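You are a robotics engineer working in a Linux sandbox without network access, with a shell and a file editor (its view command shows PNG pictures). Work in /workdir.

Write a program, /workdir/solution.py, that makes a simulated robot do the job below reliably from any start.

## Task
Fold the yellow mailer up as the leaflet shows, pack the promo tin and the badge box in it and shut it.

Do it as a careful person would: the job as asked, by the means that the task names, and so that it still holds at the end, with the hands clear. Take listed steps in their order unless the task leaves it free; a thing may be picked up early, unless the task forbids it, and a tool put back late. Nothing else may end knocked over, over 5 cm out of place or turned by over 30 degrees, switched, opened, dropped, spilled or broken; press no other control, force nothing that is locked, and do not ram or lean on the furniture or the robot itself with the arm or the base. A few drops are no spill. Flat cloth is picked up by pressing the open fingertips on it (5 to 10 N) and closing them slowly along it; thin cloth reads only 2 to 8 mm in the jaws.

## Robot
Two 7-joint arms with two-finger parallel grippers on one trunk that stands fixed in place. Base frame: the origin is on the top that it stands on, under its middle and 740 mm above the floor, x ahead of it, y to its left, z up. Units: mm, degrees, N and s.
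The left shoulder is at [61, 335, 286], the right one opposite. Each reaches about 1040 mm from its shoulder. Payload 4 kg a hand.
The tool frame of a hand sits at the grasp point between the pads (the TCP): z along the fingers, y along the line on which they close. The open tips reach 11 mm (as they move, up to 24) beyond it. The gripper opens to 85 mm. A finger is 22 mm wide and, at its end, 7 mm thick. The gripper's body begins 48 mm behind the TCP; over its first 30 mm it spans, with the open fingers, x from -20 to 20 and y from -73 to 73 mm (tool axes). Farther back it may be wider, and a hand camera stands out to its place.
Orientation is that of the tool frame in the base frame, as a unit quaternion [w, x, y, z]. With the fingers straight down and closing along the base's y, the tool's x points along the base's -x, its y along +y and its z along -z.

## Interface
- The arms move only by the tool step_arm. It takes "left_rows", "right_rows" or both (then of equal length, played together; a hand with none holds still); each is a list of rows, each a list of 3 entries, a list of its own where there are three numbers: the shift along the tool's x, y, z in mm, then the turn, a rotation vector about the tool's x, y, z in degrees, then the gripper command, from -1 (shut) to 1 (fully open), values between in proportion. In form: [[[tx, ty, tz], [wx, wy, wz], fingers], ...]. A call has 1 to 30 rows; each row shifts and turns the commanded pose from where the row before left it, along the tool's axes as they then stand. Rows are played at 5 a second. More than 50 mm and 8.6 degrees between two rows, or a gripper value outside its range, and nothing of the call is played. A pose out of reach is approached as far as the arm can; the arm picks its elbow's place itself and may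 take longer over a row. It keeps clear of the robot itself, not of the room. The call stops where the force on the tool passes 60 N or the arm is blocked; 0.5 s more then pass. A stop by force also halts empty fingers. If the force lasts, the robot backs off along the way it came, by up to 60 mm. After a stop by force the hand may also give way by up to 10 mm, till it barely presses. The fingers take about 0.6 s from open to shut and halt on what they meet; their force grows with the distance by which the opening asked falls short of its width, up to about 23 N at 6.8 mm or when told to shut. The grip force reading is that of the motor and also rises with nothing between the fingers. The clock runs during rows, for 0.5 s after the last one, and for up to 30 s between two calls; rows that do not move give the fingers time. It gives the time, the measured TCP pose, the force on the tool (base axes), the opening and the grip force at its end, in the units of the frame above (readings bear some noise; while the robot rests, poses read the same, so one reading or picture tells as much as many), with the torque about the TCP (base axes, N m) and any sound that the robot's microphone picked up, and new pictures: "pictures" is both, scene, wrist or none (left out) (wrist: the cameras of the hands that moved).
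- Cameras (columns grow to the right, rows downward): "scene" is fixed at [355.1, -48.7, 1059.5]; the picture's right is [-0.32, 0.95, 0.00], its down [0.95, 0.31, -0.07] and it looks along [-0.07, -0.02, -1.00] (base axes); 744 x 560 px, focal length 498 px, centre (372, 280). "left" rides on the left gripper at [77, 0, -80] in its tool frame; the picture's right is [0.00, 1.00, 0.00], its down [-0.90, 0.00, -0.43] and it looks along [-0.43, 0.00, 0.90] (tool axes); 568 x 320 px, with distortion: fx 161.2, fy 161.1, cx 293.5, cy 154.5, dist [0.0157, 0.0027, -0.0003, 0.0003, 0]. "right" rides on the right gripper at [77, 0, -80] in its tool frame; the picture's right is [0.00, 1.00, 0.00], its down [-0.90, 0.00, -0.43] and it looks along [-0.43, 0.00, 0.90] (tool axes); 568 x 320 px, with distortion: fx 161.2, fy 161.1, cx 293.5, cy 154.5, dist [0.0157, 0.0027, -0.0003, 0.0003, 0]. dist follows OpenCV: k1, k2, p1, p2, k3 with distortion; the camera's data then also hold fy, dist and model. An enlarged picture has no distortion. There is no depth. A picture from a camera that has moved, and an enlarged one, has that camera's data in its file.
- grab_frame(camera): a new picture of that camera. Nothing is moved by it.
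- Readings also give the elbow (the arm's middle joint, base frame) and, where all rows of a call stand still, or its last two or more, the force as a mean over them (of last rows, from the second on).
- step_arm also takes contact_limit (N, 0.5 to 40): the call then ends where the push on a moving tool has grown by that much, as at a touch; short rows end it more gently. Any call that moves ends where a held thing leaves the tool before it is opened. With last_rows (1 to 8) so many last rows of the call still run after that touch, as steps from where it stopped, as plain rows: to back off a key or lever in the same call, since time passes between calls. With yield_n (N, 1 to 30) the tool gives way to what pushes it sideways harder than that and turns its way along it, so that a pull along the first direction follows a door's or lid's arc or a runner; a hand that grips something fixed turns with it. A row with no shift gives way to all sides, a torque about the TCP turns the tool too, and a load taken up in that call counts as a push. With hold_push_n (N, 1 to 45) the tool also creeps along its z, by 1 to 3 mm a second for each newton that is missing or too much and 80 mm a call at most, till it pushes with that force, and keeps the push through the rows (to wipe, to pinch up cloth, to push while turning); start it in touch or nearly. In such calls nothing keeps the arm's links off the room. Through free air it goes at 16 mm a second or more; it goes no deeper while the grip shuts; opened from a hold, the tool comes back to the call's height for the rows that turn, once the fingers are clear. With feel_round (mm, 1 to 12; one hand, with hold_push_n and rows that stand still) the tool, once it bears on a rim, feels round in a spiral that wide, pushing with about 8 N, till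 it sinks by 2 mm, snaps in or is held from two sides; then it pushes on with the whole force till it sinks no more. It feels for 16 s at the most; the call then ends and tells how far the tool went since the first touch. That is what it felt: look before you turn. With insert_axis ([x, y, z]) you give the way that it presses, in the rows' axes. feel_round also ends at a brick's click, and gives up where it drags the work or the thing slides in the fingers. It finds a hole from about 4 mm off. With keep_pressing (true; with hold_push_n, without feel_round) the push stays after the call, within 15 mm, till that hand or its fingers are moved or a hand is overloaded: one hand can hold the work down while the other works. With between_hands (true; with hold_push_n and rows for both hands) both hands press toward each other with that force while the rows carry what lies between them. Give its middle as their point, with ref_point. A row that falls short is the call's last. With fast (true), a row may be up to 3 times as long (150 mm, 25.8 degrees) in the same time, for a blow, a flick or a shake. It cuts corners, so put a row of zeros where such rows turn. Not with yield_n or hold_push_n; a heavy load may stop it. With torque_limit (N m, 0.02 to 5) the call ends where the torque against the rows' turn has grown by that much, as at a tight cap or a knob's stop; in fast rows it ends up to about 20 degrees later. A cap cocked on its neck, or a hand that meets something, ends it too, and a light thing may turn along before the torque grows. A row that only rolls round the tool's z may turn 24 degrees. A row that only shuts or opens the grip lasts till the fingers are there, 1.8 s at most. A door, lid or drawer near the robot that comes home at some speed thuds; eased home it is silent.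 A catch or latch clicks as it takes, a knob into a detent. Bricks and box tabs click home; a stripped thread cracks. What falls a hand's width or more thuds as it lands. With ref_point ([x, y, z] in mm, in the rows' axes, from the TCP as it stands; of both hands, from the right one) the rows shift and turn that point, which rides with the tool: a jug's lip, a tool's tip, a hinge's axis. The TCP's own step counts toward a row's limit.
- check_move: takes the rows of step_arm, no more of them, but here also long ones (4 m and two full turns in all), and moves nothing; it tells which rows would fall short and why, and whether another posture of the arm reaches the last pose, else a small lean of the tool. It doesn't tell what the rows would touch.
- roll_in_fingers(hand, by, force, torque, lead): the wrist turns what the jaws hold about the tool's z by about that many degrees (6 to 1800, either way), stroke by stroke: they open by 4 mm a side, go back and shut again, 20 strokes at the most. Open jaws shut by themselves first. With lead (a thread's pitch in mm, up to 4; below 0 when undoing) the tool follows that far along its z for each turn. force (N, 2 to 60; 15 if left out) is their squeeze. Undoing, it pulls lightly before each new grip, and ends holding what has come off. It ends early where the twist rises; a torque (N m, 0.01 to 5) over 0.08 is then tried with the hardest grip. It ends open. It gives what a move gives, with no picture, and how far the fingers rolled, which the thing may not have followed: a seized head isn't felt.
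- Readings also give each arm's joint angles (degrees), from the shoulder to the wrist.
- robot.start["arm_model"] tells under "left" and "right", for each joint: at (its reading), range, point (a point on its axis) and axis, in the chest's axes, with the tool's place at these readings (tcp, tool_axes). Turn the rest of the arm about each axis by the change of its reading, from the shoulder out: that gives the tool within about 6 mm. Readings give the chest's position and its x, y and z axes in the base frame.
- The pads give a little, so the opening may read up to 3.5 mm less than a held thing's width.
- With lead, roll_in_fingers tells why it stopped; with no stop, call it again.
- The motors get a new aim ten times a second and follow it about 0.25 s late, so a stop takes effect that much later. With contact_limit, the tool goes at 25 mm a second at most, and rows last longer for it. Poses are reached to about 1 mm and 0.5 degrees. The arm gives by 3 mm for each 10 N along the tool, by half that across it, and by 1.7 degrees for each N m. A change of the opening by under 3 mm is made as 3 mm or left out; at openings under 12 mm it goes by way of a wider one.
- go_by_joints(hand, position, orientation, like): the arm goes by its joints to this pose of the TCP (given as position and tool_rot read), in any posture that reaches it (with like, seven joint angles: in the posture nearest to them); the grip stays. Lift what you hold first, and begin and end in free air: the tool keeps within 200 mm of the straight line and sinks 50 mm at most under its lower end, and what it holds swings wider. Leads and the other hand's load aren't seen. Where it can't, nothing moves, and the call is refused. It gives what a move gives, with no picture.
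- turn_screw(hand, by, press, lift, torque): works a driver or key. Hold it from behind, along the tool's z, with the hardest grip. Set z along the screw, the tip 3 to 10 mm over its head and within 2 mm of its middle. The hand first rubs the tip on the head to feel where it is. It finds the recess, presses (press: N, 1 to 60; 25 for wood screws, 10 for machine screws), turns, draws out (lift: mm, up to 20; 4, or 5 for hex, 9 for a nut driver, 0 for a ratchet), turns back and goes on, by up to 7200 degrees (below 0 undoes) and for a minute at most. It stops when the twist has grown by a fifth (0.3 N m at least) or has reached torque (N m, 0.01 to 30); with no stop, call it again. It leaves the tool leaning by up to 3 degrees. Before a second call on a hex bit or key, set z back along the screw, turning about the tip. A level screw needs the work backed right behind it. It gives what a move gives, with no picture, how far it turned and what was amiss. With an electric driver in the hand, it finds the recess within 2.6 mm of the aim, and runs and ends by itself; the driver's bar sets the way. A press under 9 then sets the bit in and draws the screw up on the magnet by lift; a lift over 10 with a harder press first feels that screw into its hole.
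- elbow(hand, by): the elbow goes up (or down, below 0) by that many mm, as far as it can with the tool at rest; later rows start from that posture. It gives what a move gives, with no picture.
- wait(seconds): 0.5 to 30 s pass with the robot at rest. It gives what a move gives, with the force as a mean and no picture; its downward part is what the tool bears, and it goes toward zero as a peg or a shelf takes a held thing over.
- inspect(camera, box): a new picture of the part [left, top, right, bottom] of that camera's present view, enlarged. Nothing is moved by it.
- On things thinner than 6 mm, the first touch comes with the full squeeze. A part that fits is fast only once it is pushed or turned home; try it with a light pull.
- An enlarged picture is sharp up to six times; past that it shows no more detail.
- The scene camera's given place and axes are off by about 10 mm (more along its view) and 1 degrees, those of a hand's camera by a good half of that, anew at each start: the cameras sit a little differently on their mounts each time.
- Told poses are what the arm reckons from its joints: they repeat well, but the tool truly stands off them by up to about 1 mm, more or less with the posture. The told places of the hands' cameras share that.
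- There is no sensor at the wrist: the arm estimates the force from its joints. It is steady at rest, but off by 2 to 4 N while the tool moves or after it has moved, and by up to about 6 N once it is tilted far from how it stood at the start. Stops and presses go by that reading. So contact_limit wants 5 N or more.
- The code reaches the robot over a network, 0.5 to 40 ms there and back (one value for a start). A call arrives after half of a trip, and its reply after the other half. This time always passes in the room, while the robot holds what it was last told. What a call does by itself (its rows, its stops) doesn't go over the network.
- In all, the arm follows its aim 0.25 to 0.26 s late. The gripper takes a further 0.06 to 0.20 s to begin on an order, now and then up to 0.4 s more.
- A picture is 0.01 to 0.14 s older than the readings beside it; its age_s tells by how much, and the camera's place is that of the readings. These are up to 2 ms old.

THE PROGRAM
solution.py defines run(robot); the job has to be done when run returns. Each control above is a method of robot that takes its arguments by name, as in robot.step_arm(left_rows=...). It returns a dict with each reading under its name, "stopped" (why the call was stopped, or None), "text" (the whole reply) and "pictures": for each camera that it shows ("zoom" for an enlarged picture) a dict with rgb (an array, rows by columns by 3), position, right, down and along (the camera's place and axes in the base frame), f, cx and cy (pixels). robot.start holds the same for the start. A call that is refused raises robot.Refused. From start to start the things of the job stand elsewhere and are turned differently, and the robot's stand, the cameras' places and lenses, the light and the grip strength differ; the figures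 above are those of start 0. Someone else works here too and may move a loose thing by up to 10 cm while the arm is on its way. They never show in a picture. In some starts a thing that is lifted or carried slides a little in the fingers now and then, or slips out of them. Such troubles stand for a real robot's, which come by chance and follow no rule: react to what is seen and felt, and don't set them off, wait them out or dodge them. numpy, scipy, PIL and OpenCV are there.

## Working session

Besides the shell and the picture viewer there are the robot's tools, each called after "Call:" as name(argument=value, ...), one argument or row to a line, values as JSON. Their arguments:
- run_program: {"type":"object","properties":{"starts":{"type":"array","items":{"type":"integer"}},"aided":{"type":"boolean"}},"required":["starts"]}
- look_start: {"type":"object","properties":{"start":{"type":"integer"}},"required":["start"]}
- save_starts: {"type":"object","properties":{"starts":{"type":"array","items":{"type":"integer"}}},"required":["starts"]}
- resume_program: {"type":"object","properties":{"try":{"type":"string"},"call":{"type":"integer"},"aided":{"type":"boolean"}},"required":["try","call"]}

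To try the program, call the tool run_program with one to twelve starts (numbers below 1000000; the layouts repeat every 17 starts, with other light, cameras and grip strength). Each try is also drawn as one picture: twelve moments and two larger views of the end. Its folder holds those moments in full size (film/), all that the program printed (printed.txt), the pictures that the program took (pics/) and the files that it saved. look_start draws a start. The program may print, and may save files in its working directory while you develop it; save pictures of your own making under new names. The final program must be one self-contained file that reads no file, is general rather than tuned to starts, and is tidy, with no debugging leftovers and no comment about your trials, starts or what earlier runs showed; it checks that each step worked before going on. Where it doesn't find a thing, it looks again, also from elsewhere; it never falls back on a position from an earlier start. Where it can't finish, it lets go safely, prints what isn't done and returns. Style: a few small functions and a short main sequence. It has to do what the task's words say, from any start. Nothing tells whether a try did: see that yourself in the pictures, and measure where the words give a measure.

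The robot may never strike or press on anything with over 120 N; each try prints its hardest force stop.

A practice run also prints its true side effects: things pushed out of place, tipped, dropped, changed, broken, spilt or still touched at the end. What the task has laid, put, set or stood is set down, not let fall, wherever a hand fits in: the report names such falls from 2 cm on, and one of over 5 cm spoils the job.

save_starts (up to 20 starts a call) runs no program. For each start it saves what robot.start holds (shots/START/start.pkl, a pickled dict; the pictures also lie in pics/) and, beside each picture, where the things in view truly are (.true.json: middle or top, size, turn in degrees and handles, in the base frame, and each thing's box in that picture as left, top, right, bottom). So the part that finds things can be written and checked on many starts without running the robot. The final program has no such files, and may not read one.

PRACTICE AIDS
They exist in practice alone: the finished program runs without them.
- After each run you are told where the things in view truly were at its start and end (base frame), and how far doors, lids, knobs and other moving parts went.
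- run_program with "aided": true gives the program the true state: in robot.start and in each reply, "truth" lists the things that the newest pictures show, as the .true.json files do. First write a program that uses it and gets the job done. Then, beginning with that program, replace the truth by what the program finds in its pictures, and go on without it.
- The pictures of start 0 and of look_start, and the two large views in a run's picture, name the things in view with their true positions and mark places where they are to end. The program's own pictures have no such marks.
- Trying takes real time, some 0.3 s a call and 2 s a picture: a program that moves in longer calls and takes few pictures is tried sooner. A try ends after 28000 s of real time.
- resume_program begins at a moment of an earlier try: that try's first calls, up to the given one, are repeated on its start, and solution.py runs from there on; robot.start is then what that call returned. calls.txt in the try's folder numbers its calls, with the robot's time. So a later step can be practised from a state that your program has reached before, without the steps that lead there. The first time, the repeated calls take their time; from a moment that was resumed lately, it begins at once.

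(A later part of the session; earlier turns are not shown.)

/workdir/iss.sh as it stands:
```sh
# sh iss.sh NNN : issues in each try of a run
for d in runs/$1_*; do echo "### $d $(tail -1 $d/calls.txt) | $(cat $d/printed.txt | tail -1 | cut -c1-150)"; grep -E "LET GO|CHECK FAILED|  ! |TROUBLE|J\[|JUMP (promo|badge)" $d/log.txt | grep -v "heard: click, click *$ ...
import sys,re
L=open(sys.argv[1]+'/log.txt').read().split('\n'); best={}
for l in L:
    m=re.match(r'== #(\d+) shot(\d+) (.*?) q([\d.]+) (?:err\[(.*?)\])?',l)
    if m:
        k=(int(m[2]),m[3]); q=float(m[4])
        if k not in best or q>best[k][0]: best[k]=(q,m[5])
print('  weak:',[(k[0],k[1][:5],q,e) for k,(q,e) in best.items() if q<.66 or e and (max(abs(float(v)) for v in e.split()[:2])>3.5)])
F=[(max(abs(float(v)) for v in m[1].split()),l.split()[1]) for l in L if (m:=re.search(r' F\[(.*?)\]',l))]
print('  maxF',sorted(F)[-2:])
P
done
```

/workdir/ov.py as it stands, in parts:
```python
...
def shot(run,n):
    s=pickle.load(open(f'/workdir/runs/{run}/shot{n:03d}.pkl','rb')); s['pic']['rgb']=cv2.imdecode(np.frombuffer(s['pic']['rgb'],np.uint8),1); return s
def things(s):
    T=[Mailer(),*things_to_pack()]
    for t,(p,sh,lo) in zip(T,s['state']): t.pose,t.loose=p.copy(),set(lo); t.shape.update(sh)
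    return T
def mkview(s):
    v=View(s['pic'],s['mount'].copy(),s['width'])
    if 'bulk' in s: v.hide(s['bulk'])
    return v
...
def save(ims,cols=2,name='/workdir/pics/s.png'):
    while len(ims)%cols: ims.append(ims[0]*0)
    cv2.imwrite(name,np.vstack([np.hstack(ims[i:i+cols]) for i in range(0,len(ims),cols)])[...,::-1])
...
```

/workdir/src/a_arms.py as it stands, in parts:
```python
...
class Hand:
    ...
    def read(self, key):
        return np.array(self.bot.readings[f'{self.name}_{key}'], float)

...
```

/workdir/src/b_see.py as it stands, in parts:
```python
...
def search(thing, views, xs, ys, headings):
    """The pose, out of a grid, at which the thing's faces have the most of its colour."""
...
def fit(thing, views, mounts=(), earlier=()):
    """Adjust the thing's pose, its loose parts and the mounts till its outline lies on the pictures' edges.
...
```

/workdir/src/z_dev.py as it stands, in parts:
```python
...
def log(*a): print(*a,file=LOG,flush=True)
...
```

Call:
run_program(
  starts=[51,62,66,53,57],
  aided=true,
)

```text
start 51: the program ran to its end; ended at 736 s after 361 calls; force stops 0; side effects: none; picture: runs/065_start51/film.png
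truly, at the start (base frame, mm): yellow mailer middle [261.0, -49.0, 2.0], turned 74.0 degrees; promo tin middle [220.0, 252.0, 10.0], turned -65.0 degrees; yellow mailer inside top [257.0, -48.0, 3.0], turned 74.0 degrees; badge box middle [319.0, -318.0, 10.0], turned 88.0 degrees; yellow mailer left front ear middle [315.0, -185.0, 2.0], turned to -0.0 degrees (shut 90.0, open 0.0); yellow mailer right front ear middle [379.0, 38.0, 2.0], turned to -0.0 degrees (shut 90.0, open 0.0); yellow mailer right wall top middle [305.0, 105.0, 2.0], turned to 0.0 degrees (shut 90.0, open 0.0); yellow mailer right inner wall middle [315.0, 137.0, 2.0], turned to 0.0 degrees (shut 90.0, open 0.0); yellow mailer right outer wall middle [296.0, 71.0, 2.0], turned to -0.0 degrees (shut 90.0, open 0.0); yellow mailer front wall middle [348.0, -74.0, 2.0], turned to 0.0 degrees (shut 90.0, open 0.0); yellow mailer left inner wall middle [207.0, -236.0, 2.0], turned to 0.0 degrees (shut 90.0, open 0.0); yellow mailer left wall top middle [217.0, -203.0, 2.0], turned to 0.0 degrees (shut 90.0, open 0.0); yellow mailer left outer wall middle [226.0, -169.0, 2.0], turned to -0.0 degrees (shut 90.0, open 0.0); yellow mailer right back ear middle [207.0, 87.0, 2.0], turned to 0.0 degrees (shut 90.0, open 0.0)
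truly, at the end (base frame, mm): yellow mailer middle [183.0, 1.0, 2.0], turned -138.0 degrees; promo tin middle [313.0, 132.0, 10.0], turned 90.0 degrees; yellow mailer inside top [186.0, -2.0, 3.0], turned -138.0 degrees; badge box middle [319.0, -318.0, 10.0], turned 88.0 degrees; yellow mailer tuck flap middle [197.0, -15.0, 202.0], turned to 8.9 degrees (shut 90.0, open 0.0); yellow mailer lid middle [213.0, -33.0, 120.0], turned to 14.7 degrees (shut 90.0, open 0.0); yellow mailer left lid wing middle [292.0, 36.0, 121.0], turned to -0.3 degrees (shut 90.0, open 0.0); yellow mailer right lid wing middle [135.0, -103.0, 121.0], turned to -0.4 degrees (shut 90.0, open 0.0); yellow mailer back wall middle [222.0, -44.0, 33.0], turned to 89.3 degrees (shut 90.0, open 0.0); yellow mailer left wall top middle [250.0, 61.0, 64.0], turned to 91.5 degrees (shut 90.0, open 0.0); yellow mailer left outer wall middle [253.0, 63.0, 33.0], turned to 89.6 degrees (shut 90.0, open 0.0); yellow mailer front wall middle [144.0, 45.0, 33.0], turned to 89.4 degrees (shut 90.0, open 0.0)
truly, parts that move: yellow mailer left front ear turns from 90 (shut) to 0 (open) degrees: -0 at the start, -0 to 171.9 on the way, 89.5 at the end; yellow mailer right front ear turns from 90 (shut) to 0 (open) degrees: -0 at the start, -0 to 171 on the way, 89.5 at the end; yellow mailer right wall top turns from 90 (shut) to 0 (open) degrees: 0 at the start, 0 to 94.1 on the way, 92.9 at the end; yellow mailer right inner wall turns from 90 (shut) to 0 (open) degrees: 0 at the start, 0 to 104.4 on the way, 86.4 at the end; yellow mailer right outer wall turns from 90 (shut) to 0 (open) degrees: -0 at the start, -0.1 to 103.4 on the way, 89.6 at the end; yellow mailer front wall turns from 90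 (shut) to 0 (open) degrees: 0 at the start, 0 to 115.1 on the way, 89.4 at the end; yellow mailer left inner wall turns from 90 (shut) to 0 (open) degrees: 0 at the start, 0 to 107.7 on the way, 87.8 at the end; yellow mailer left wall top turns from 90 (shut) to 0 (open) degrees: 0 at the start, 0 to 94 on the way, 91.5 at the end
Stopped: the left hand does not get on. Not done: pack the promo tin; pack the badge box; fold the tuck flap and the wings; shut the lid.

start 62: the program ran to its end; ended at 763 s after 334 calls; force stops 0; side effects: none; picture: runs/065_start62/film.png
truly, at the start (base frame, mm): yellow mailer middle [212.0, -87.0, 2.0], turned 120.0 degrees; promo tin middle [250.0, 265.0, 10.0], turned 152.0 degrees; yellow mailer inside top [209.0, -89.0, 3.0], turned 120.0 degrees; badge box middle [204.0, -335.0, 10.0], turned -37.0 degrees; yellow mailer front wall middle [291.0, -42.0, 2.0], turned to 0.0 degrees (shut 90.0, open 0.0); yellow mailer right front ear middle [232.0, 58.0, 2.0], turned to -0.0 degrees (shut 90.0, open 0.0); yellow mailer left front ear middle [348.0, -143.0, 2.0], turned to -0.0 degrees (shut 90.0, open 0.0); yellow mailer left inner wall middle [309.0, -255.0, 2.0], turned to 0.0 degrees (shut 90.0, open 0.0); yellow mailer left wall top middle [292.0, -226.0, 2.0], turned to 0.0 degrees (shut 90.0, open 0.0); yellow mailer right outer wall middle [150.0, 21.0, 2.0], turned to -0.0 degrees (shut 90.0, open 0.0); yellow mailer right wall top middle [133.0, 52.0, 2.0], turned to 0.0 degrees (shut 90.0, open 0.0); yellow mailer left outer wall middle [275.0, -195.0, 2.0], turned to -0.0 degrees (shut 90.0, open 0.0)
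truly, at the end (base frame, mm): yellow mailer middle [283.0, -53.0, 2.0], turned -88.0 degrees; promo tin middle [285.0, -10.0, 13.0], turned -88.0 degrees; yellow mailer inside top [287.0, -53.0, 3.0], turned -88.0 degrees; badge box middle [284.0, -96.0, 13.0], turned 92.0 degrees; yellow mailer right wall top middle [286.0, -143.0, 64.0], turned to 91.7 degrees (shut 90.0, open 0.0); yellow mailer left wall top middle [281.0, 37.0, 64.0], turned to 92.0 degrees (shut 90.0, open 0.0); yellow mailer right outer wall middle [286.0, -146.0, 33.0], turned to 89.6 degrees (shut 90.0, open 0.0); yellow mailer left outer wall middle [281.0, 41.0, 33.0], turned to 89.6 degrees (shut 90.0, open 0.0); yellow mailer right lid wing middle [286.0, -134.0, 39.0], turned to 91.9 degrees (shut 90.0, open 0.0); yellow mailer left lid wing middle [282.0, 29.0, 39.0], turned to 91.1 degrees (shut 90.0, open 0.0); yellow mailer right back ear middle [318.0, -142.0, 31.0], turned to 89.5 degrees (shut 90.0, open 0.0); yellow mailer right inner wall middle [285.0, -139.0, 33.0], turned to 87.6 degrees (shut 90.0, open 0.0); yellow mailer left inner wall middle [281.0, 33.0, 33.0], turned to 87.3 degrees (shut 90.0, open 0.0); yellow mailer lid middle [284.0, -53.0, 62.0], turned to 91.2 degrees (shut 90.0, open 0.0); yellow mailer back wall middle [342.0, -51.0, 33.0], turned to 91.0 degrees (shut 90.0, open 0.0); yellow mailer tuck flap middle [227.0, -54.0, 32.0], turned to 88.4 degrees (shut 90.0, open 0.0)
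truly, parts that move: yellow mailer front wall turns from 90 (shut) to 0 (open) degrees: 0 at the start, 0 to 111.9 on the way, 89.3 at the end; yellow mailer right front ear turns from 90 (shut) to 0 (open) degrees: -0 at the start, -0 to 171.2 on the way, 89.5 at the end; yellow mailer left front ear turns from 90 (shut) to 0 (open) degrees: -0 at the start, -0 to 172 on the way, 89.5 at the end; yellow mailer left inner wall turns from 90 (shut) to 0 (open) degrees: 0 at the start, 0 to 109.5 on the way, 87.3 at the end; yellow mailer left wall top turns from 90 (shut) to 0 (open) degrees: 0 at the start, -0.5 to 94 on the way, 92 at the end; yellow mailer right outer wall turns from 90 (shut) to 0 (open) degrees: -0 at the start, -0.1 to 103.4 on the way, 89.6 at the end; yellow mailer right wall top turns from 90 (shut) to 0 (open) degrees: 0 at the start, -0.1 to 94.2 on the way, 91.7 at the end; yellow mailer left outer wall turns from 90 (shut) to 0 (open) degrees: -0 at the start, -0.1 to 104.9 on the way, 89.6 at the end
The mailer is folded, packed and shut.

start 66: the program ran to its end; ended at 738 s after 326 calls; force stops 0; side effects: none; picture: runs/065_start66/film.png
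truly, at the start (base frame, mm): yellow mailer middle [190.0, -41.0, 2.0], turned 70.0 degrees; promo tin middle [229.0, 286.0, 10.0], turned 167.0 degrees; yellow mailer inside top [186.0, -40.0, 3.0], turned 70.0 degrees; badge box middle [256.0, -267.0, 10.0], turned 95.0 degrees; yellow mailer right inner wall middle [258.0, 141.0, 2.0], turned to 0.0 degrees (shut 90.0, open 0.0); yellow mailer right front ear middle [314.0, 37.0, 2.0], turned to -0.0 degrees (shut 90.0, open 0.0); yellow mailer right wall top middle [246.0, 109.0, 2.0], turned to 0.0 degrees (shut 90.0, open 0.0); yellow mailer right outer wall middle [234.0, 76.0, 2.0], turned to -0.0 degrees (shut 90.0, open 0.0); yellow mailer front wall middle [275.0, -73.0, 2.0], turned to 0.0 degrees (shut 90.0, open 0.0); yellow mailer right back ear middle [147.0, 99.0, 2.0], turned to 0.0 degrees (shut 90.0, open 0.0); green patch lead middle [243.0, 440.0, 3.0]; yellow mailer left front ear middle [233.0, -181.0, 2.0], turned to -0.0 degrees (shut 90.0, open 0.0)
truly, at the end (base frame, mm): yellow mailer middle [286.0, 32.0, 2.0], turned -89.0 degrees; promo tin middle [287.0, 78.0, 13.0], turned 90.0 degrees; yellow mailer inside top [290.0, 32.0, 3.0], turned -89.0 degrees; badge box middle [288.0, -10.0, 13.0], turned -88.0 degrees; yellow mailer left wall top middle [285.0, 122.0, 64.0], turned to 92.0 degrees (shut 90.0, open 0.0); yellow mailer right wall top middle [287.0, -58.0, 64.0], turned to 92.8 degrees (shut 90.0, open 0.0); yellow mailer left outer wall middle [284.0, 126.0, 33.0], turned to 89.6 degrees (shut 90.0, open 0.0); yellow mailer right outer wall middle [287.0, -61.0, 33.0], turned to 89.6 degrees (shut 90.0, open 0.0); yellow mailer left lid wing middle [285.0, 114.0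, 39.0], turned to 91.6 degrees (shut 90.0, open 0.0); yellow mailer right lid wing middle [287.0, -49.0, 39.0], turned to 91.2 degrees (shut 90.0, open 0.0); yellow mailer right back ear middle [319.0, -57.0, 31.0], turned to 89.5 degrees (shut 90.0, open 0.0); yellow mailer left inner wall middle [285.0, 119.0, 33.0], turned to 87.4 degrees (shut 90.0, open 0.0); yellow mailer right inner wall middle [287.0, -54.0, 33.0], turned to 86.6 degrees (shut 90.0, open 0.0); yellow mailer lid middle [286.0, 32.0, 62.0], turned to 91.2 degrees (shut 90.0, open 0.0); yellow mailer back wall middle [344.0, 33.0, 33.0], turned to 91.0 degrees (shut 90.0, open 0.0); green patch lead middle [243.0, 440.0, 3.0]
truly, parts that move: yellow mailer right inner wall turns from 90 (shut) to 0 (open) degrees: 0 at the start, 0 to 101.5 on the way, 86.6 at the end; yellow mailer right front ear turns from 90 (shut) to 0 (open) degrees: -0 at the start, -0 to 171.9 on the way, 89.5 at the end; yellow mailer right wall top turns from 90 (shut) to 0 (open) degrees: 0 at the start, 0 to 94.3 on the way, 92.8 at the end; yellow mailer right outer wall turns from 90 (shut) to 0 (open) degrees: -0 at the start, -0.1 to 104.5 on the way, 89.6 at the end; yellow mailer front wall turns from 90 (shut) to 0 (open) degrees: 0 at the start, 0 to 112.9 on the way, 89.3 at the end; yellow mailer right back ear turns from 90 (shut) to 0 (open) degrees: 0 at the start, 0 to 163.4 on the way, 89.5 at the end; yellow mailer left front ear turns from 90 (shut) to 0 (open) degrees: -0 at the start, -2.3 to 172 on the way, 89.5 at the end; yellow mailer left outer wall turns from 90 (shut) to 0 (open) degrees: -0 at the start, -0.1 to 103 on the way, 89.6 at the end
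The mailer is folded, packed and shut.

start 53: the program ran to its end; ended at 767 s after 335 calls; force stops 0; side effects: none; picture: runs/065_start53/film.png
truly, at the start (base frame, mm): yellow mailer middle [219.0, -54.0, 2.0], turned 86.0 degrees; promo tin middle [182.0, 254.0, 10.0], turned -111.0 degrees; yellow mailer inside top [215.0, -53.0, 3.0], turned 86.0 degrees; badge box middle [271.0, -344.0, 10.0], turned -126.0 degrees; yellow mailer left front ear middle [299.0, -176.0, 2.0], turned to -0.0 degrees (shut 90.0, open 0.0); yellow mailer front wall middle [309.0, -60.0, 2.0], turned to 0.0 degrees (shut 90.0, open 0.0); yellow mailer left inner wall middle [205.0, -247.0, 2.0], turned to 0.0 degrees (shut 90.0, open 0.0); yellow mailer left wall top middle [207.0, -213.0, 2.0], turned to 0.0 degrees (shut 90.0, open 0.0); yellow mailer left outer wall middle [210.0, -178.0, 2.0], turned to -0.0 degrees (shut 90.0, open 0.0); yellow mailer right front ear middle [316.0, 56.0, 2.0], turned to -0.0 degrees (shut 90.0, open 0.0); yellow mailer right wall top middle [230.0, 106.0, 2.0], turned to 0.0 degrees (shut 90.0, open 0.0); yellow mailer right outer wall middle [228.0, 71.0, 2.0], turned to -0.0 degrees (shut 90.0, open 0.0); yellow mailer right inner wall middle [233.0, 140.0, 2.0], turned to 0.0 degrees (shut 90.0, open 0.0); yellow mailer left back ear middle [121.0, -163.0, 2.0], turned to 0.0 degrees (shut 90.0, open 0.0)
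truly, at the end (base frame, mm): yellow mailer middle [289.0, -18.0, 2.0], turned -88.0 degrees; promo tin middle [287.0, 26.0, 13.0], turned 93.0 degrees; yellow mailer inside top [293.0, -18.0, 3.0], turned -88.0 degrees; badge box middle [292.0, -62.0, 13.0], turned 93.0 degrees; yellow mailer left wall top middle [285.0, 72.0, 64.0], turned to 92.1 degrees (shut 90.0, open 0.0); yellow mailer right wall top middle [292.0, -108.0, 64.0], turned to 92.5 degrees (shut 90.0, open 0.0); yellow mailer left outer wall middle [284.0, 75.0, 33.0], turned to 89.6 degrees (shut 90.0, open 0.0); yellow mailer left lid wing middle [286.0, 63.0, 39.0], turned to 91.8 degrees (shut 90.0, open 0.0); yellow mailer right outer wall middle [293.0, -111.0, 33.0], turned to 89.6 degrees (shut 90.0, open 0.0); yellow mailer left inner wall middle [285.0, 68.0, 33.0], turned to 87.3 degrees (shut 90.0, open 0.0); yellow mailer right back ear middle [325.0, -107.0, 31.0], turned to 89.5 degrees (shut 90.0, open 0.0); yellow mailer right lid wing middle [293.0, -99.0, 39.0], turned to 91.1 degrees (shut 90.0, open 0.0); yellow mailer right inner wall middle [292.0, -104.0, 33.0], turned to 86.8 degrees (shut 90.0, open 0.0); yellow mailer lid middle [289.0, -18.0, 62.0], turned to 91.2 degrees (shut 90.0, open 0.0); yellow mailer back wall middle [347.0, -15.0, 33.0], turned to 91.0 degrees (shut 90.0, open 0.0); yellow mailer tuck flap middle [232.0, -20.0, 32.0], turned to 88.4 degrees (shut 90.0, open 0.0)
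truly, parts that move: yellow mailer left front ear turns from 90 (shut) to 0 (open) degrees: -0 at the start, -0 to 172 on the way, 89.5 at the end; yellow mailer front wall turns from 90 (shut) to 0 (open) degrees: 0 at the start, 0 to 113.7 on the way, 89.3 at the end; yellow mailer left inner wall turns from 90 (shut) to 0 (open) degrees: 0 at the start, 0 to 106.7 on the way, 87.3 at the end; yellow mailer left wall top turns from 90 (shut) to 0 (open) degrees: 0 at the start, 0 to 94 on the way, 92.1 at the end; yellow mailer left outer wall turns from 90 (shut) to 0 (open) degrees: -0 at the start, -0.1 to 103.8 on the way, 89.6 at the end; yellow mailer right front ear turns from 90 (shut) to 0 (open) degrees: -0 at the start, -0 to 172 on the way, 89.5 at the end; yellow mailer right wall top turns from 90 (shut) to 0 (open) degrees: 0 at the start, 0 to 94 on the way, 92.5 at the end; yellow mailer right outer wall turns from 90 (shut) to 0 (open) degrees: -0 at the start, -0.1 to 102.9 on the way, 89.6 at the end
The mailer is folded, packed and shut.

start 57: the program ran to its end; ended at 741 s after 328 calls; force stops 0; side effects: none; picture: runs/065_start57/film.png
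truly, at the start (base frame, mm): yellow mailer middle [228.0, -3.0, 2.0], turned 60.0 degrees; promo tin middle [242.0, 349.0, 10.0], turned 56.0 degrees; yellow mailer inside top [224.0, -1.0, 3.0], turned 60.0 degrees; badge box middle [252.0, -270.0, 10.0], turned -103.0 degrees; yellow mailer right inner wall middle [324.0, 166.0, 2.0], turned to 0.0 degrees (shut 90.0, open 0.0); yellow mailer left front ear middle [248.0, -148.0, 2.0], turned to -0.0 degrees (shut 90.0, open 0.0); yellow mailer front wall middle [306.0, -48.0, 2.0], turned to 0.0 degrees (shut 90.0, open 0.0); yellow mailer right wall top middle [307.0, 136.0, 2.0], turned to 0.0 degrees (shut 90.0, open 0.0); yellow mailer right front ear middle [363.0, 54.0, 2.0], turned to -0.0 degrees (shut 90.0, open 0.0); yellow mailer right outer wall middle [290.0, 106.0, 2.0], turned to -0.0 degrees (shut 90.0, open 0.0); yellow mailer left outer wall middle [166.0, -111.0, 2.0], turned to -0.0 degrees (shut 90.0, open 0.0); yellow mailer left wall top middle [149.0, -142.0, 2.0], turned to 0.0 degrees (shut 90.0, open 0.0); green patch lead middle [243.0, 440.0, 3.0]; yellow mailer right back ear middle [208.0, 142.0, 2.0], turned to 0.0 degrees (shut 90.0, open 0.0); yellow mailer left inner wall middle [132.0, -171.0, 2.0], turned to 0.0 degrees (shut 90.0, open 0.0)
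truly, at the end (base frame, mm): yellow mailer middle [292.0, 40.0, 2.0], turned -90.0 degrees; promo tin middle [293.0, 84.0, 13.0], turned -90.0 degrees; yellow mailer inside top [296.0, 40.0, 3.0], turned -90.0 degrees; badge box middle [292.0, -5.0, 13.0], turned 89.0 degrees; yellow mailer left wall top middle [292.0, 130.0, 64.0], turned to 92.2 degrees (shut 90.0, open 0.0); yellow mailer right wall top middle [292.0, -51.0, 64.0], turned to 93.3 degrees (shut 90.0, open 0.0); yellow mailer left outer wall middle [292.0, 133.0, 33.0], turned to 89.6 degrees (shut 90.0, open 0.0); yellow mailer right outer wall middle [292.0, -54.0, 33.0], turned to 89.6 degrees (shut 90.0, open 0.0); yellow mailer left lid wing middle [293.0, 121.0, 39.0], turned to 91.4 degrees (shut 90.0, open 0.0); yellow mailer right lid wing middle [293.0, -42.0, 39.0], turned to 90.9 degrees (shut 90.0, open 0.0); yellow mailer left inner wall middle [292.0, 126.0, 33.0], turned to 87.1 degrees (shut 90.0, open 0.0); yellow mailer right back ear middle [324.0, -50.0, 31.0], turned to 89.5 degrees (shut 90.0, open 0.0); yellow mailer right inner wall middle [292.0, -47.0, 33.0], turned to 86.0 degrees (shut 90.0, open 0.0); yellow mailer lid middle [293.0, 40.0, 62.0], turned to 91.2 degrees (shut 90.0, open 0.0); yellow mailer back wall middle [350.0, 40.0, 33.0], turned to 91.0 degrees (shut 90.0, open 0.0); green patch lead middle [243.0, 440.0, 3.0]
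truly, parts that move: yellow mailer right inner wall turns from 90 (shut) to 0 (open) degrees: 0 at the start, 0 to 101.1 on the way, 86 at the end; yellow mailer left front ear turns from 90 (shut) to 0 (open) degrees: -0 at the start, -0.7 to 170.3 on the way, 89.5 at the end; yellow mailer front wall turns from 90 (shut) to 0 (open) degrees: 0 at the start, 0 to 113.8 on the way, 89.3 at the end; yellow mailer right wall top turns from 90 (shut) to 0 (open) degrees: 0 at the start, -0.2 to 94.8 on the way, 93.3 at the end; yellow mailer right front ear turns from 90 (shut) to 0 (open) degrees: -0 at the start, -0 to 171.8 on the way, 89.5 at the end; yellow mailer right outer wall turns from 90 (shut) to 0 (open) degrees: -0 at the start, -0.1 to 103.3 on the way, 89.6 at the end; yellow mailer left outer wall turns from 90 (shut) to 0 (open) degrees: -0 at the start, -0.1 to 101.2 on the way, 89.6 at the end; yellow mailer left wall top turns from 90 (shut) to 0 (open) degrees: 0 at the start, 0 to 94 on the way, 92.2 at the end
The mailer is folded, packed and shut.
```

```bash
cd /workdir && awk '/CHECKPOINT.*pack/{n++} n>=1' runs/065_start51/log.txt | head -75 | cut -c1-210
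```

```text
CHECKPOINT 224 pack
#226 pick+7 L[90.2 253.9 104.4] F[0.5 -0.5 0.0] w80.0     
== #227 shot26 promo tin q0.85 err[-1.2 -0.6 0.6]
#228 pick+9 L[91.6 253.2 38.8] F[2.1 0.5 0.9] w80.0     
== #229 shot27 promo tin q0.52 err[-1.4 -0.3 0.4]
== #229 shot27 promo tin q0.52 err[-1.4 -0.3 0.4]
== #229 shot27 promo tin q0.52 err[-1.4 -0.3 0.4]
#230 pick+14 L[90.9 253.0 4.2] F[-0.7 1.4 0.6] w46.0     
#231 pick+18 L[91.4 253.0 22.3] F[0.4 0.6 -1.7] w46.0     
#233 carry+4 L[24.9 189.3 37.4] F[0.8 -1.2 -2.1] w46.0     
== #234 shot28 mailer q0.90 err[1.3 -1.3 0.2] lid-2
== #235 shot29 promo tin q1.00 inhand[-1.4 0.7 -0.1] height-2 pitch1
   ! t510.0 stopped in row 8 (left hand): the held thing left the tool; the commanded pose is now the measured one 
#236 put_in+6 L[2.1 94.8 86.9] F[2.5 -0.1 -0.5] w9.8   TROUBLE M[1,-1,2|-0|0] 
LET GO Trouble('the left hand was stopped in row 8 (left hand): the held thing left the tool; the commanded pose is now the measured one')
#237 put_back+9 L[10.3 88.2 108.1] F[3.4 -0.9 -1.0]    M[1,-1,2|-0|0] 
#238 park+5 L[-19.9 219.9 199.8] F[1.8 0.8 -1.4]  E[-0.1 -0.1 0.1 -0.1 -0.0 0.1]  M[1,-1,2|-0|0] 
#239 park+5 R[-20.2 219.7 200.2] F[0.6 -0.1 -0.8]  E[0.2 0.3 0.5 -0.0 0.1 -0.1]  M[1,-1,2|-0|0] 
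== #240 shot30 mailer q0.77 err[-1.5 -1.2 0.0] lid-3
#241 is_packed+3 L[20.6 29.7 129.2] F[0.6 -0.9 -1.3]    M[-2,-1,2|-0|0] 
#244 park+5 L[-19.6 220.5 199.1] F[3.0 -1.2 -2.4]  E[-0.4 0.5 -0.5 0.1 -0.3 0.1]  M[-2,-1,2|-0|0] 
== #245 shot33 promo tin q0.00 err[-40.5 -190.2 -51.0]
== #245 shot33 promo tin q0.00 err[-40.5 -190.2 -51.0]
== #245 shot33 promo tin q0.00 err[-40.5 -190.2 -51.0]
CHECK FAILED
#247 pick+7 L[-2.3 92.8 108.0] F[1.5 -0.5 6.7] w80.0    lid=39 tf=27 M[-14,-1,35|-0|35] 
== #248 shot34 promo tin q0.00 err[4.9 -30.8 -1.1]
== #248 shot34 promo tin q0.00 err[4.9 -30.8 -1.1]
== #248 shot34 promo tin q0.00 err[124.9 89.2 88.9]
LET GO None
#249 let_go+11 L[-4.3 92.3 110.0] F[-0.5 1.0 4.6] w84.6    tf=22 M[-13,-1,34|-0|34] 
#250 let_go+12 L[-37.6 91.8 188.3] F[0.9 -1.1 -1.3] w85.0    lid=14 tf=9 M[-12,-6,13|-6|11] 
#252 park+5 L[-20.5 218.7 200.3] F[1.0 -1.6 0.1]  E[0.6 -1.2 0.6 0.2 -0.3 -0.1]  M[-11,-5,2|-5|0] 
#253 park+5 R[-19.7 220.1 198.8] F[0.3 -0.7 -0.5]  E[-0.3 -0.1 -0.9 0.1 0.1 -0.1]  M[-11,-5,2|-5|0] 
#254 look_round+3 L[-18.9 221.2 309.7] F[-1.0 1.5 -0.8]    M[-11,-5,2|-5|0] 
#255 overview+4 L[64.1 -10.6 308.6] F[1.1 0.8 -1.8]    M[-11,-5,2|-5|0] 
#257 overview+4 L[40.2 -41.3 309.1] F[1.8 -0.5 -2.7]    M[-11,-5,2|-5|0] 
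#259 overview+4 L[62.9 210.2 309.4] F[0.3 -1.8 0.7]    M[-11,-5,2|-5|0] 
== #260 shot37 promo tin q0.25 err[-23.3 -24.4 -88.3]
#262 park+5 L[-20.2 220.5 199.4] F[2.3 0.1 1.5]  E[0.1 0.6 -0.3 0.1 0.0 0.1]  M[-11,-5,2|-5|0] 
LET GO Trouble('the promo tin is nowhere to be seen')
#263 park+5 L[-19.6 219.7 199.6] F[1.8 -0.1 0.8]  E[-0.4 -0.3 -0.1 0.1 0.0 0.1]  M[-11,-5,2|-5|0] 
#264 park+5 R[-19.7 220.0 199.8] F[0.9 -0.5 -1.1]  E[-0.3 0.0 0.1 0.1 0.1 -0.1]  M[-11,-5,2|-5|0] 
== #265 shot38 mailer q0.74 err[-1.2 -0.2 -0.1] lid13
#266 is_packed+3 L[21.0 30.1 129.0] F[-0.4 -0.3 -1.0]     
#269 park+5 L[-19.3 220.6 199.8] F[-0.1 -1.5 -2.3]  E[-0.7 0.7 0.1 0.1 -0.1 0.1]   
== #270 shot41 promo tin q0.00 err[58.8 -175.2 70.0]
== #270 shot41 promo tin q0.00 err[58.8 -175.2 70.0]
== #270 shot41 promo tin q0.00 err[58.8 -175.2 70.0]
CHECK FAILED
#272 pick+7 L[45.4 94.2 102.5] F[0.0 1.2 -1.0] w80.0     
== #273 shot42 promo tin q0.29 err[-24.6 -25.7 -88.2]
== #273 shot42 promo tin q0.29 err[-24.6 -25.7 -88.2]
== #273 shot42 promo tin q0.74 err[-1.2 1.0 -0.2]
#275 pick+7 L[23.3 120.1 102.8] F[0.2 0.3 1.0] w80.0    M[-1,4,2|-1|0] 
== #276 shot43 promo tin q0.87 err[-1.2 -0.3 0.7]
#277 pick+9 L[23.9 119.7 37.6] F[2.9 1.8 -0.1] w80.0    M[-1,4,2|-1|0] 
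== #278 shot44 promo tin q0.49 err[-0.1 -0.7 1.1]
== #278 shot44 promo tin q0.49 err[-0.1 -0.7 1.1]
== #278 shot44 promo tin q0.49 err[-0.1 -0.7 1.1]
LET GO None
#279 let_go+11 L[23.6 119.5 37.5] F[2.9 2.6 -1.8] w85.0    M[-1,4,2|-1|0] 
#280 let_go+12 L[42.4 117.9 126.2] F[1.6 -0.7 -2.0] w85.0    M[-1,4,2|-1|0] 
#281 park+5 L[-20.9 220.8 199.8] F[0.7 -1.2 -1.2]  E[0.9 0.7 0.1 -0.1 -0.1 -0.1]  M[-1,4,2|-1|0] 
#282 park+5 R[-20.3 219.5 200.8] F[-0.3 -0.3 -0.3]  E[0.3 0.5 1.1 0.3 -0.1 -0.2]  M[-1,4,2|-1|0] 
#283 look_round+3 L[-20.1 218.9 309.6] F[1.7 0.3 -1.2]    M[-1,4,2|-1|0] 
#284 overview+4 L[72.0 -21.9 309.1] F[0.3 1.9 -0.9]    M[-1,4,2|-1|0] 
#286 overview+4 L[46.2 -51.2 308.8] F[0.9 0.5 -1.2]    M[-1,4,2|-1|0] 
#288 overview+4 L[90.6 197.0 309.7] F[-0.4 -0.3 0.9]    M[-1,4,2|-1|0] 
== #289 shot47 promo tin q0.27 err[-24.0 -24.5 -88.6]
#291 park+5 L[-19.8 219.3 199.3] F[0.9 0.8 0.3]  E[-0.2 -0.7 -0.4 -0.2 -0.1 -0.1]  M[-1,4,2|-1|0] 
LET GO Trouble('the promo tin is nowhere to be seen')
#292 park+5 L[-19.9 219.2 199.5] F[0.9 1.0 0.2]  E[-0.2 -0.8 -0.2 -0.1 -0.2 -0.1]  M[-1,4,2|-1|0] 
#293 park+5 R[-20.5 220.7 199.3] F[-0.2 -0.3 0.3]  E[0.5 -0.7 -0.4 0.1 0.0 -0.2]  M[-1,4,2|-1|0] 
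== #294 shot48 mailer q0.77 err[1.7 -0.3 0.5] lid15
```

```bash
cd /workdir && sh iss.sh 065 170 6 | cut -c1-260 | grep -v -A0 "^$" | tail -32
```

```text
### runs/065_start51 361 736.5 s step_arm | Stopped: the left hand does not get on. Not done: pack the promo tin; pack the badge box; fold the tuck flap and the wings; shut the lid.
   ! t398.3 stopped in row 16 (right hand): the held thing left the tool; the commanded pose is now the measured one 
   ! t510.0 stopped in row 8 (left hand): the held thing left the tool; the commanded pose is now the measured one 
#236 put_in+6 L[2.1 94.8 86.9] F[2.5 -0.1 -0.5] w9.8   TROUBLE M[1,-1,2|-0|0] 
LET GO Trouble('the left hand was stopped in row 8 (left hand): the held thing left the tool; the commanded pose is now the measured one')
CHECK FAILED
LET GO None
  weak: [(27, 'promo', 0.52, '-1.4 -0.3 0.4'), (33, 'promo', 0.0, '-40.5 -190.2 -51.0'), (34, 'promo', 0.0, '4.9 -30.8 -1.1'), (37, 'promo', 0.25, '-23.3 -24.4 -88.3'), (41, 'promo', 0.0, '58.8 -175.2 70.0'), (44, 'promo', 0.49, '-0.1 -0.7 1.1'), (47, 'promo',
  maxF [(37.3, 'roll_side+10'), (39.9, 'hold+8')]
### runs/065_start53 335 766.9 s step_arm | The mailer is folded, packed and shut.
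   ! t354.9 stopped in row 5 (left hand): the held thing left the tool; the commanded pose is now the measured one 
   ! t717.3 stopped in row 16 (right hand): the held thing left the tool; the commanded pose is now the measured one 
  weak: [(7, 'maile', 0.8, '10.2 -1.6 0.9'), (8, 'maile', 0.66, '9.3 -0.7 1.2')]
  maxF [(37.6, 'roll_side+10'), (45.7, 'hold+8')]
### runs/065_start57 328 740.8 s step_arm | The mailer is folded, packed and shut.
   ! t400.2 stopped in row 16 (right hand): the held thing left the tool; the commanded pose is now the measured one 
   ! t692.0 stopped in row 17 (right hand): the held thing left the tool; the commanded pose is now the measured one 
  weak: [(24, 'maile', 0.6, '-2.9 2.1 -1.0')]
  maxF [(39.9, 'hold+8'), (43.4, 'roll_side+10')]
### runs/065_start62 334 763.0 s step_arm | The mailer is folded, packed and shut.
   ! t353.3 stopped in row 5 (left hand): the held thing left the tool; the commanded pose is now the measured one 
#327 park+5 R[-19.4 220.0 199.7] F[1.0 0.8 -1.3] (26) E[-0.6 -0.0 -0.0 0.1 0.0 0.0]   J[14, 7, 2, 117, 0, 66, 170]
#334 park+5 R[-20.0 219.8 199.9] F[1.0 0.4 -0.6]  E[-0.0 0.2 0.2 0.1 0.4 -0.0]   J[13, 8, 0, 116, 0, 66, 169]
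  weak: []
  maxF [(35.9, 'roll_side+10'), (39.5, 'hold+8')]
### runs/065_start66 326 738.5 s step_arm | The mailer is folded, packed and shut.
   JUMP promo tin [229.0, 286.0, 10.0] 167.0 -> [233.0, 304.0, 10.0] 178.0
   ! t344.4 stopped in row 4 (left hand): the held thing left the tool; the commanded pose is now the measured one 
   ! t397.5 stopped in row 16 (right hand): the held thing left the tool; the commanded pose is now the measured one 
  weak: []
  maxF [(34.9, 'seat_tabs+4'), (43.9, 'hold+8')]
```

```bash
cd /workdir && python3 - <<'E'
import glob,re,os
tot=0
for d in sorted(glob.glob('runs/05[3-9]_*')+glob.glob('runs/06[0-5]_*')):
    try: L=open(d+'/log.txt').read().split('\n'); C={int(l.split()[0]):float(l.split()[1]) for l in open(d+'/calls.txt') if l[0].isdigit()}
    except Exception as e: continue
    lift=None; ev=[]
    for i,l in enumerate(L):
        m=re.match(r'#(\d+) pick\+(1[5-9]|2\d) ',l)
        if m: lift=C.get(int(m[1])); tot+=1; ev.append('lift'); 
        if re.match(r'#\d+ put_in\+[5-7]',l) and 'TROUBLE' not in l and lift and ev[-1]=='lift': ev[-1]=f"ok{C.get(int(l.split()[0][1:]),0)-lift:.0f}"
        if 'held thing left' in l and l.startswith('   !') and re.search('carry|put_in|pick|turn_out|put_back',L[i+1]):
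            t=float(re.search(r't([\d.]+)',l)[1]); ev.append(f"SLIP+{t-lift:.1f} {L[i+1].split(' F')[0]}")
        if 'shifted in' in l and l.startswith('LET'): ev.append('shifted')
    if any('SLIP' in e or 'shift' in e for e in ev): print(os.path.basename(d),ev)
print(tot)
E
cat runs/065_start51/calls.txt | sed -n 228,238p
```

```text
228 493.6 s step_arm
229 493.6 s grab_frame
230 498.1 s step_arm
231 499.1 s step_arm
232 505.6 s step_arm
233 508.1 s step_arm
234 508.1 s grab_frame
235 508.2 s grab_frame
236 510.0 s step_arm
237 510.7 s step_arm
238 513.1 s step_armTraceback (most recent call last):
  File "<stdin>", line 12, in <module>
TypeError: 'NoneType' object is not subscriptable
```

```bash
cd /workdir && cat > slips.py <<'E'
import glob,re,os
tot=0
for d in sorted(glob.glob('runs/05[3-9]_*')+glob.glob('runs/0[6-9]*_*')):
    try: L=open(d+'/log.txt').read().split('\n'); C={int(l.split()[0]):float(l.split()[1]) for l in open(d+'/calls.txt') if l[0].isdigit()}
    except Exception as e: continue
    lift=None; ev=[]
    for i,l in enumerate(L):
        m=re.match(r'#(\d+) pick\+(1[5-9]|2\d) ',l)
        if m: lift=C.get(int(m[1])); tot+=1; ev.append('lift'); 
        if re.match(r'#\d+ put_in\+[5-7]',l) and 'TROUBLE' not in l and lift and ev[-1]=='lift': ev[-1]=f"ok{C.get(int(l.split()[0][1:]),0)-lift:.0f}"
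        if 'held thing left' in l and l.startswith('   !') and re.search('carry|put_in|pick|turn_out|put_back',L[i+1]) and lift:
            m=re.search(r't(\d[\d.]+)',l)
            if m: ev.append(f"SLIP+{float(m[1])-lift:.1f} {L[i+1].split(' F')[0]}")
        if 'shifted in' in l and l.startswith('LET'): ev.append('shifted')
    if any('SLIP' in e or 'shift' in e for e in ev): print(os.path.basename(d),ev)
print(tot)
E
python3 slips.py; python3 ov.py 065_start51 27r 29r 33r 34r 42r 44r
```

```text
055_start34 ['ok15', 'lift', 'SLIP+4.1 #248 carry+4 R[47.4 257.7 27.4]', 'ok11']
055_start36 ['lift', 'SLIP+2.4 #222 carry+4 L[46.6 256.1 29.1]', 'ok11', 'ok15']
058_start31 ['ok14', 'lift', 'SLIP+4.2 #243 carry+4 R[44.9 254.8 26.7]', 'lift', 'SLIP+6.6 #259 carry+4 R[25.9 188.7 36.5]', 'ok14']
061_start44 ['lift', 'SLIP+1.2 #224 carry+4 L[116.0 246.6 29.7]', 'lift', 'SLIP+2.6 #243 carry+4 L[45.4 254.9 30.4]', 'lift', 'SLIP+1.7 #261 carry+4 L[45.9 255.4 28.5]', 'ok11', 'ok16']
062_start52 ['lift', 'shifted', 'SLIP+9.6 #244 put_back+5 L[26.4 189.5 36.8]', 'ok13', 'lift', 'SLIP+4.0 #298 carry+4 R[44.6 254.8 29.6]', 'ok11']
062_start60 ['ok13', 'lift', 'lift', 'SLIP+4.5 #280 carry+4 R[47.1 253.6 29.7]', 'ok18']
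065_start51 ['lift', 'SLIP+10.9 #236 put_in+6 L[2.1 94.8 86.9]', 'lift', 'shifted']
86
```

View /workdir/pics/s.png

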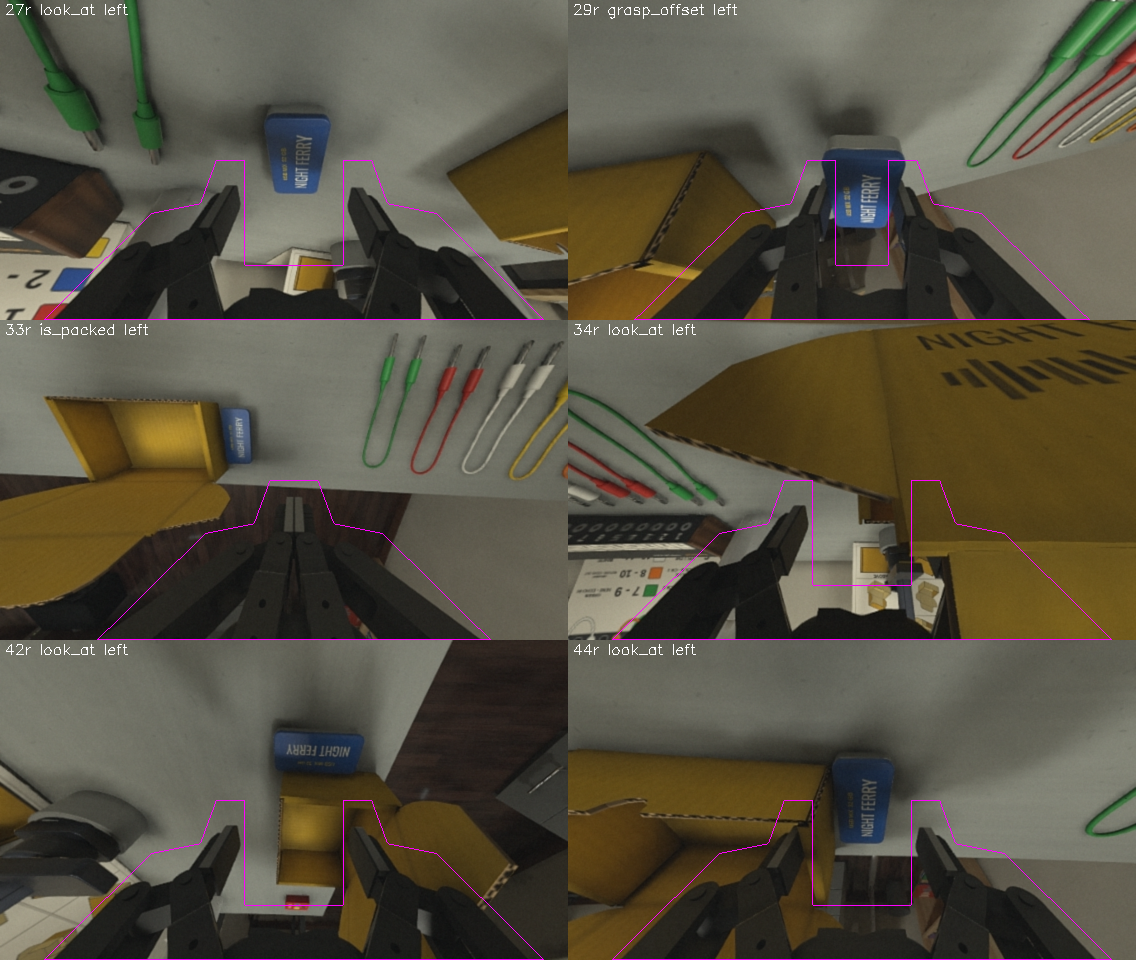

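```bash
cd /workdir && cat vt7.py; python3 vt7.py 065_start51:27 065_start51:44 065_start51:35 065_start51:37
```

```text
from ov import *
import inspect,textwrap
code=open('src/b_see.py').read(); code=code[code.index('    def edges(self'):code.index('def tint')]
code=textwrap.dedent(code).replace('return misses, outline.sum()','return pixels,outline,found,target,normals'); exec(code.replace('def edges','def edges2'))
def show(v,m,tag):
    im=cv2.resize(np.uint8(np.clip(v.rgb*1.4,0,255)),None,fx=2,fy=2,interpolation=cv2.INTER_CUBIC)
    p,o,f,t,n=edges2(v,m,3); miss=abs(((p-t)*n).sum(1))
    for pp,oo,ff,mm in zip(p,o,f,miss):
        if oo: cv2.circle(im,tuple(np.int32(2*pp)),2,(0,255,0) if ff and mm<1.5 else (255,0,0) if ff else (0,128,255),-1)
    cv2.putText(im,tag,(4,20),0,.7,(255,255,255),1); return im[80:640,:600]
if __name__=='__main__':
    ims=[]
    for a in sys.argv[1:]:
        r,n=a.split(':'); s=shot(r,int(n)); v=mkview(s); m=things(s)[0]; q=fit(m,[v]); ims.append(show(v,m,f'{a} {q:.2f}'))
    save(ims)
```

View /workdir/pics/s.png

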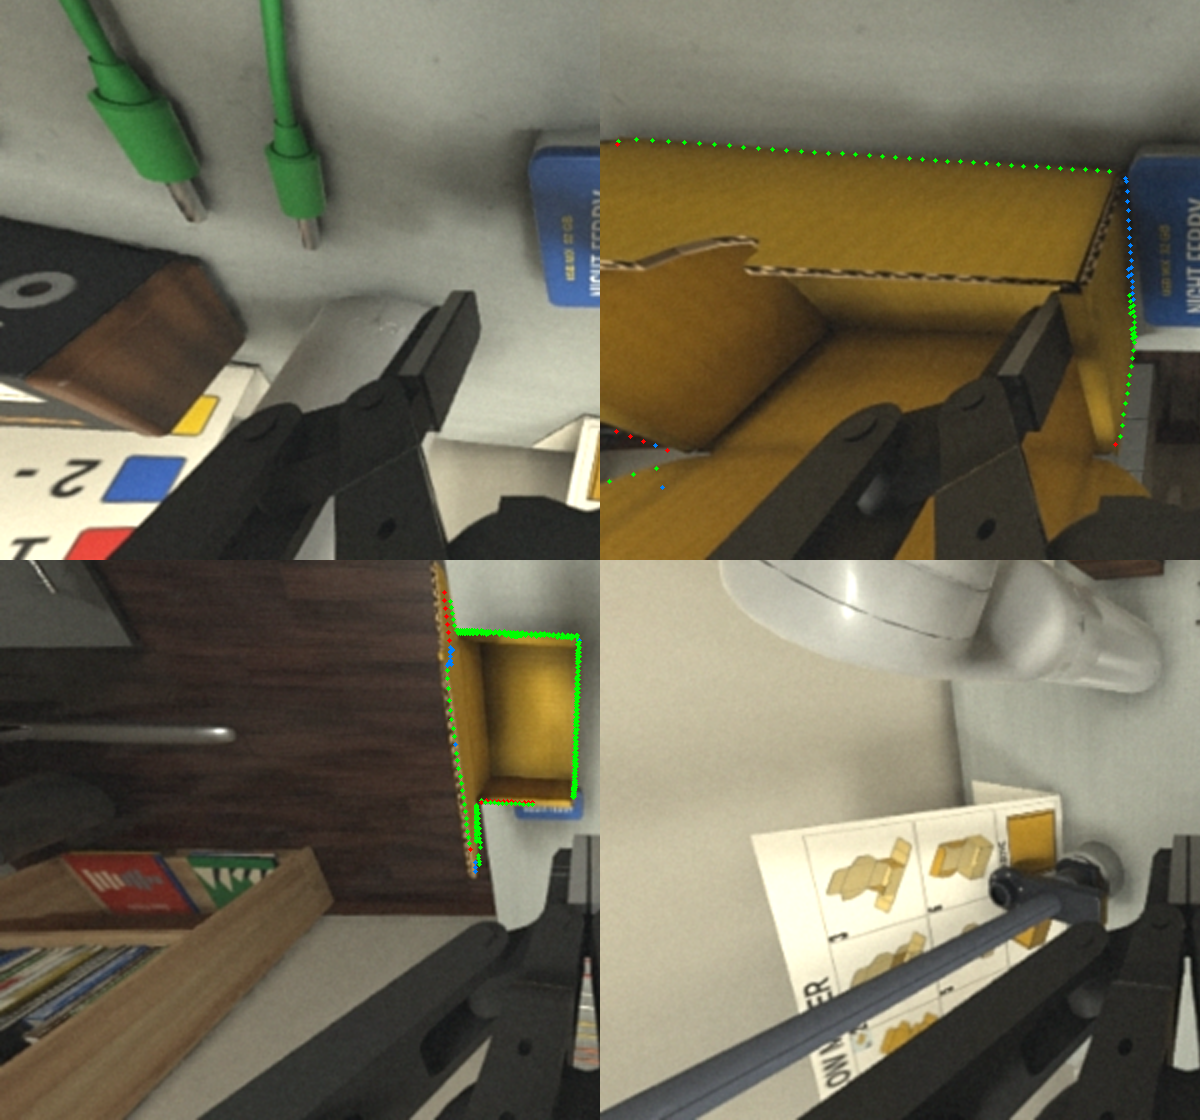

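```bash
cd /workdir && cat > vt9.py <<'E'
from vt7 import *
def show2(v,m,tag):
    im=cv2.resize(np.uint8(np.clip(v.rgb*1.4,0,255)),None,fx=3,fy=3,interpolation=cv2.INTER_CUBIC)
    p,o,f,t,n=edges2(v,m,3); miss=abs(((p-t)*n).sum(1))
    for pp,oo,ff,mm,tt in zip(p,o,f,miss,t):
        if oo: cv2.circle(im,tuple(np.int32(3*pp)),2,(0,255,0) if ff and mm<1.5 else (255,0,0) if ff else (255,255,0),-1)
    c=np.int32(3*p.mean(0)); im=cv2.copyMakeBorder(im,200,200,200,200,0)[c[1]+20:c[1]+380,c[0]+50:c[0]+350].copy()
    cv2.putText(im,tag,(4,20),0,.55,(255,255,255),1); return im
ims=[]
for a in sys.argv[1:]:
    r,n,k=a.split(':'); s=shot(r,int(n)); v=mkview(s); m=things(s)[int(k)]; q=fit(m,[v]); ims.append(show2(v,m,f'{a} {q:.2f}'))
save(ims,4)
E
python3 vt9.py 065_start51:27:1 065_start51:44:1 065_start51:43:1 062_start27:27:1
```

```text
(no output)
```

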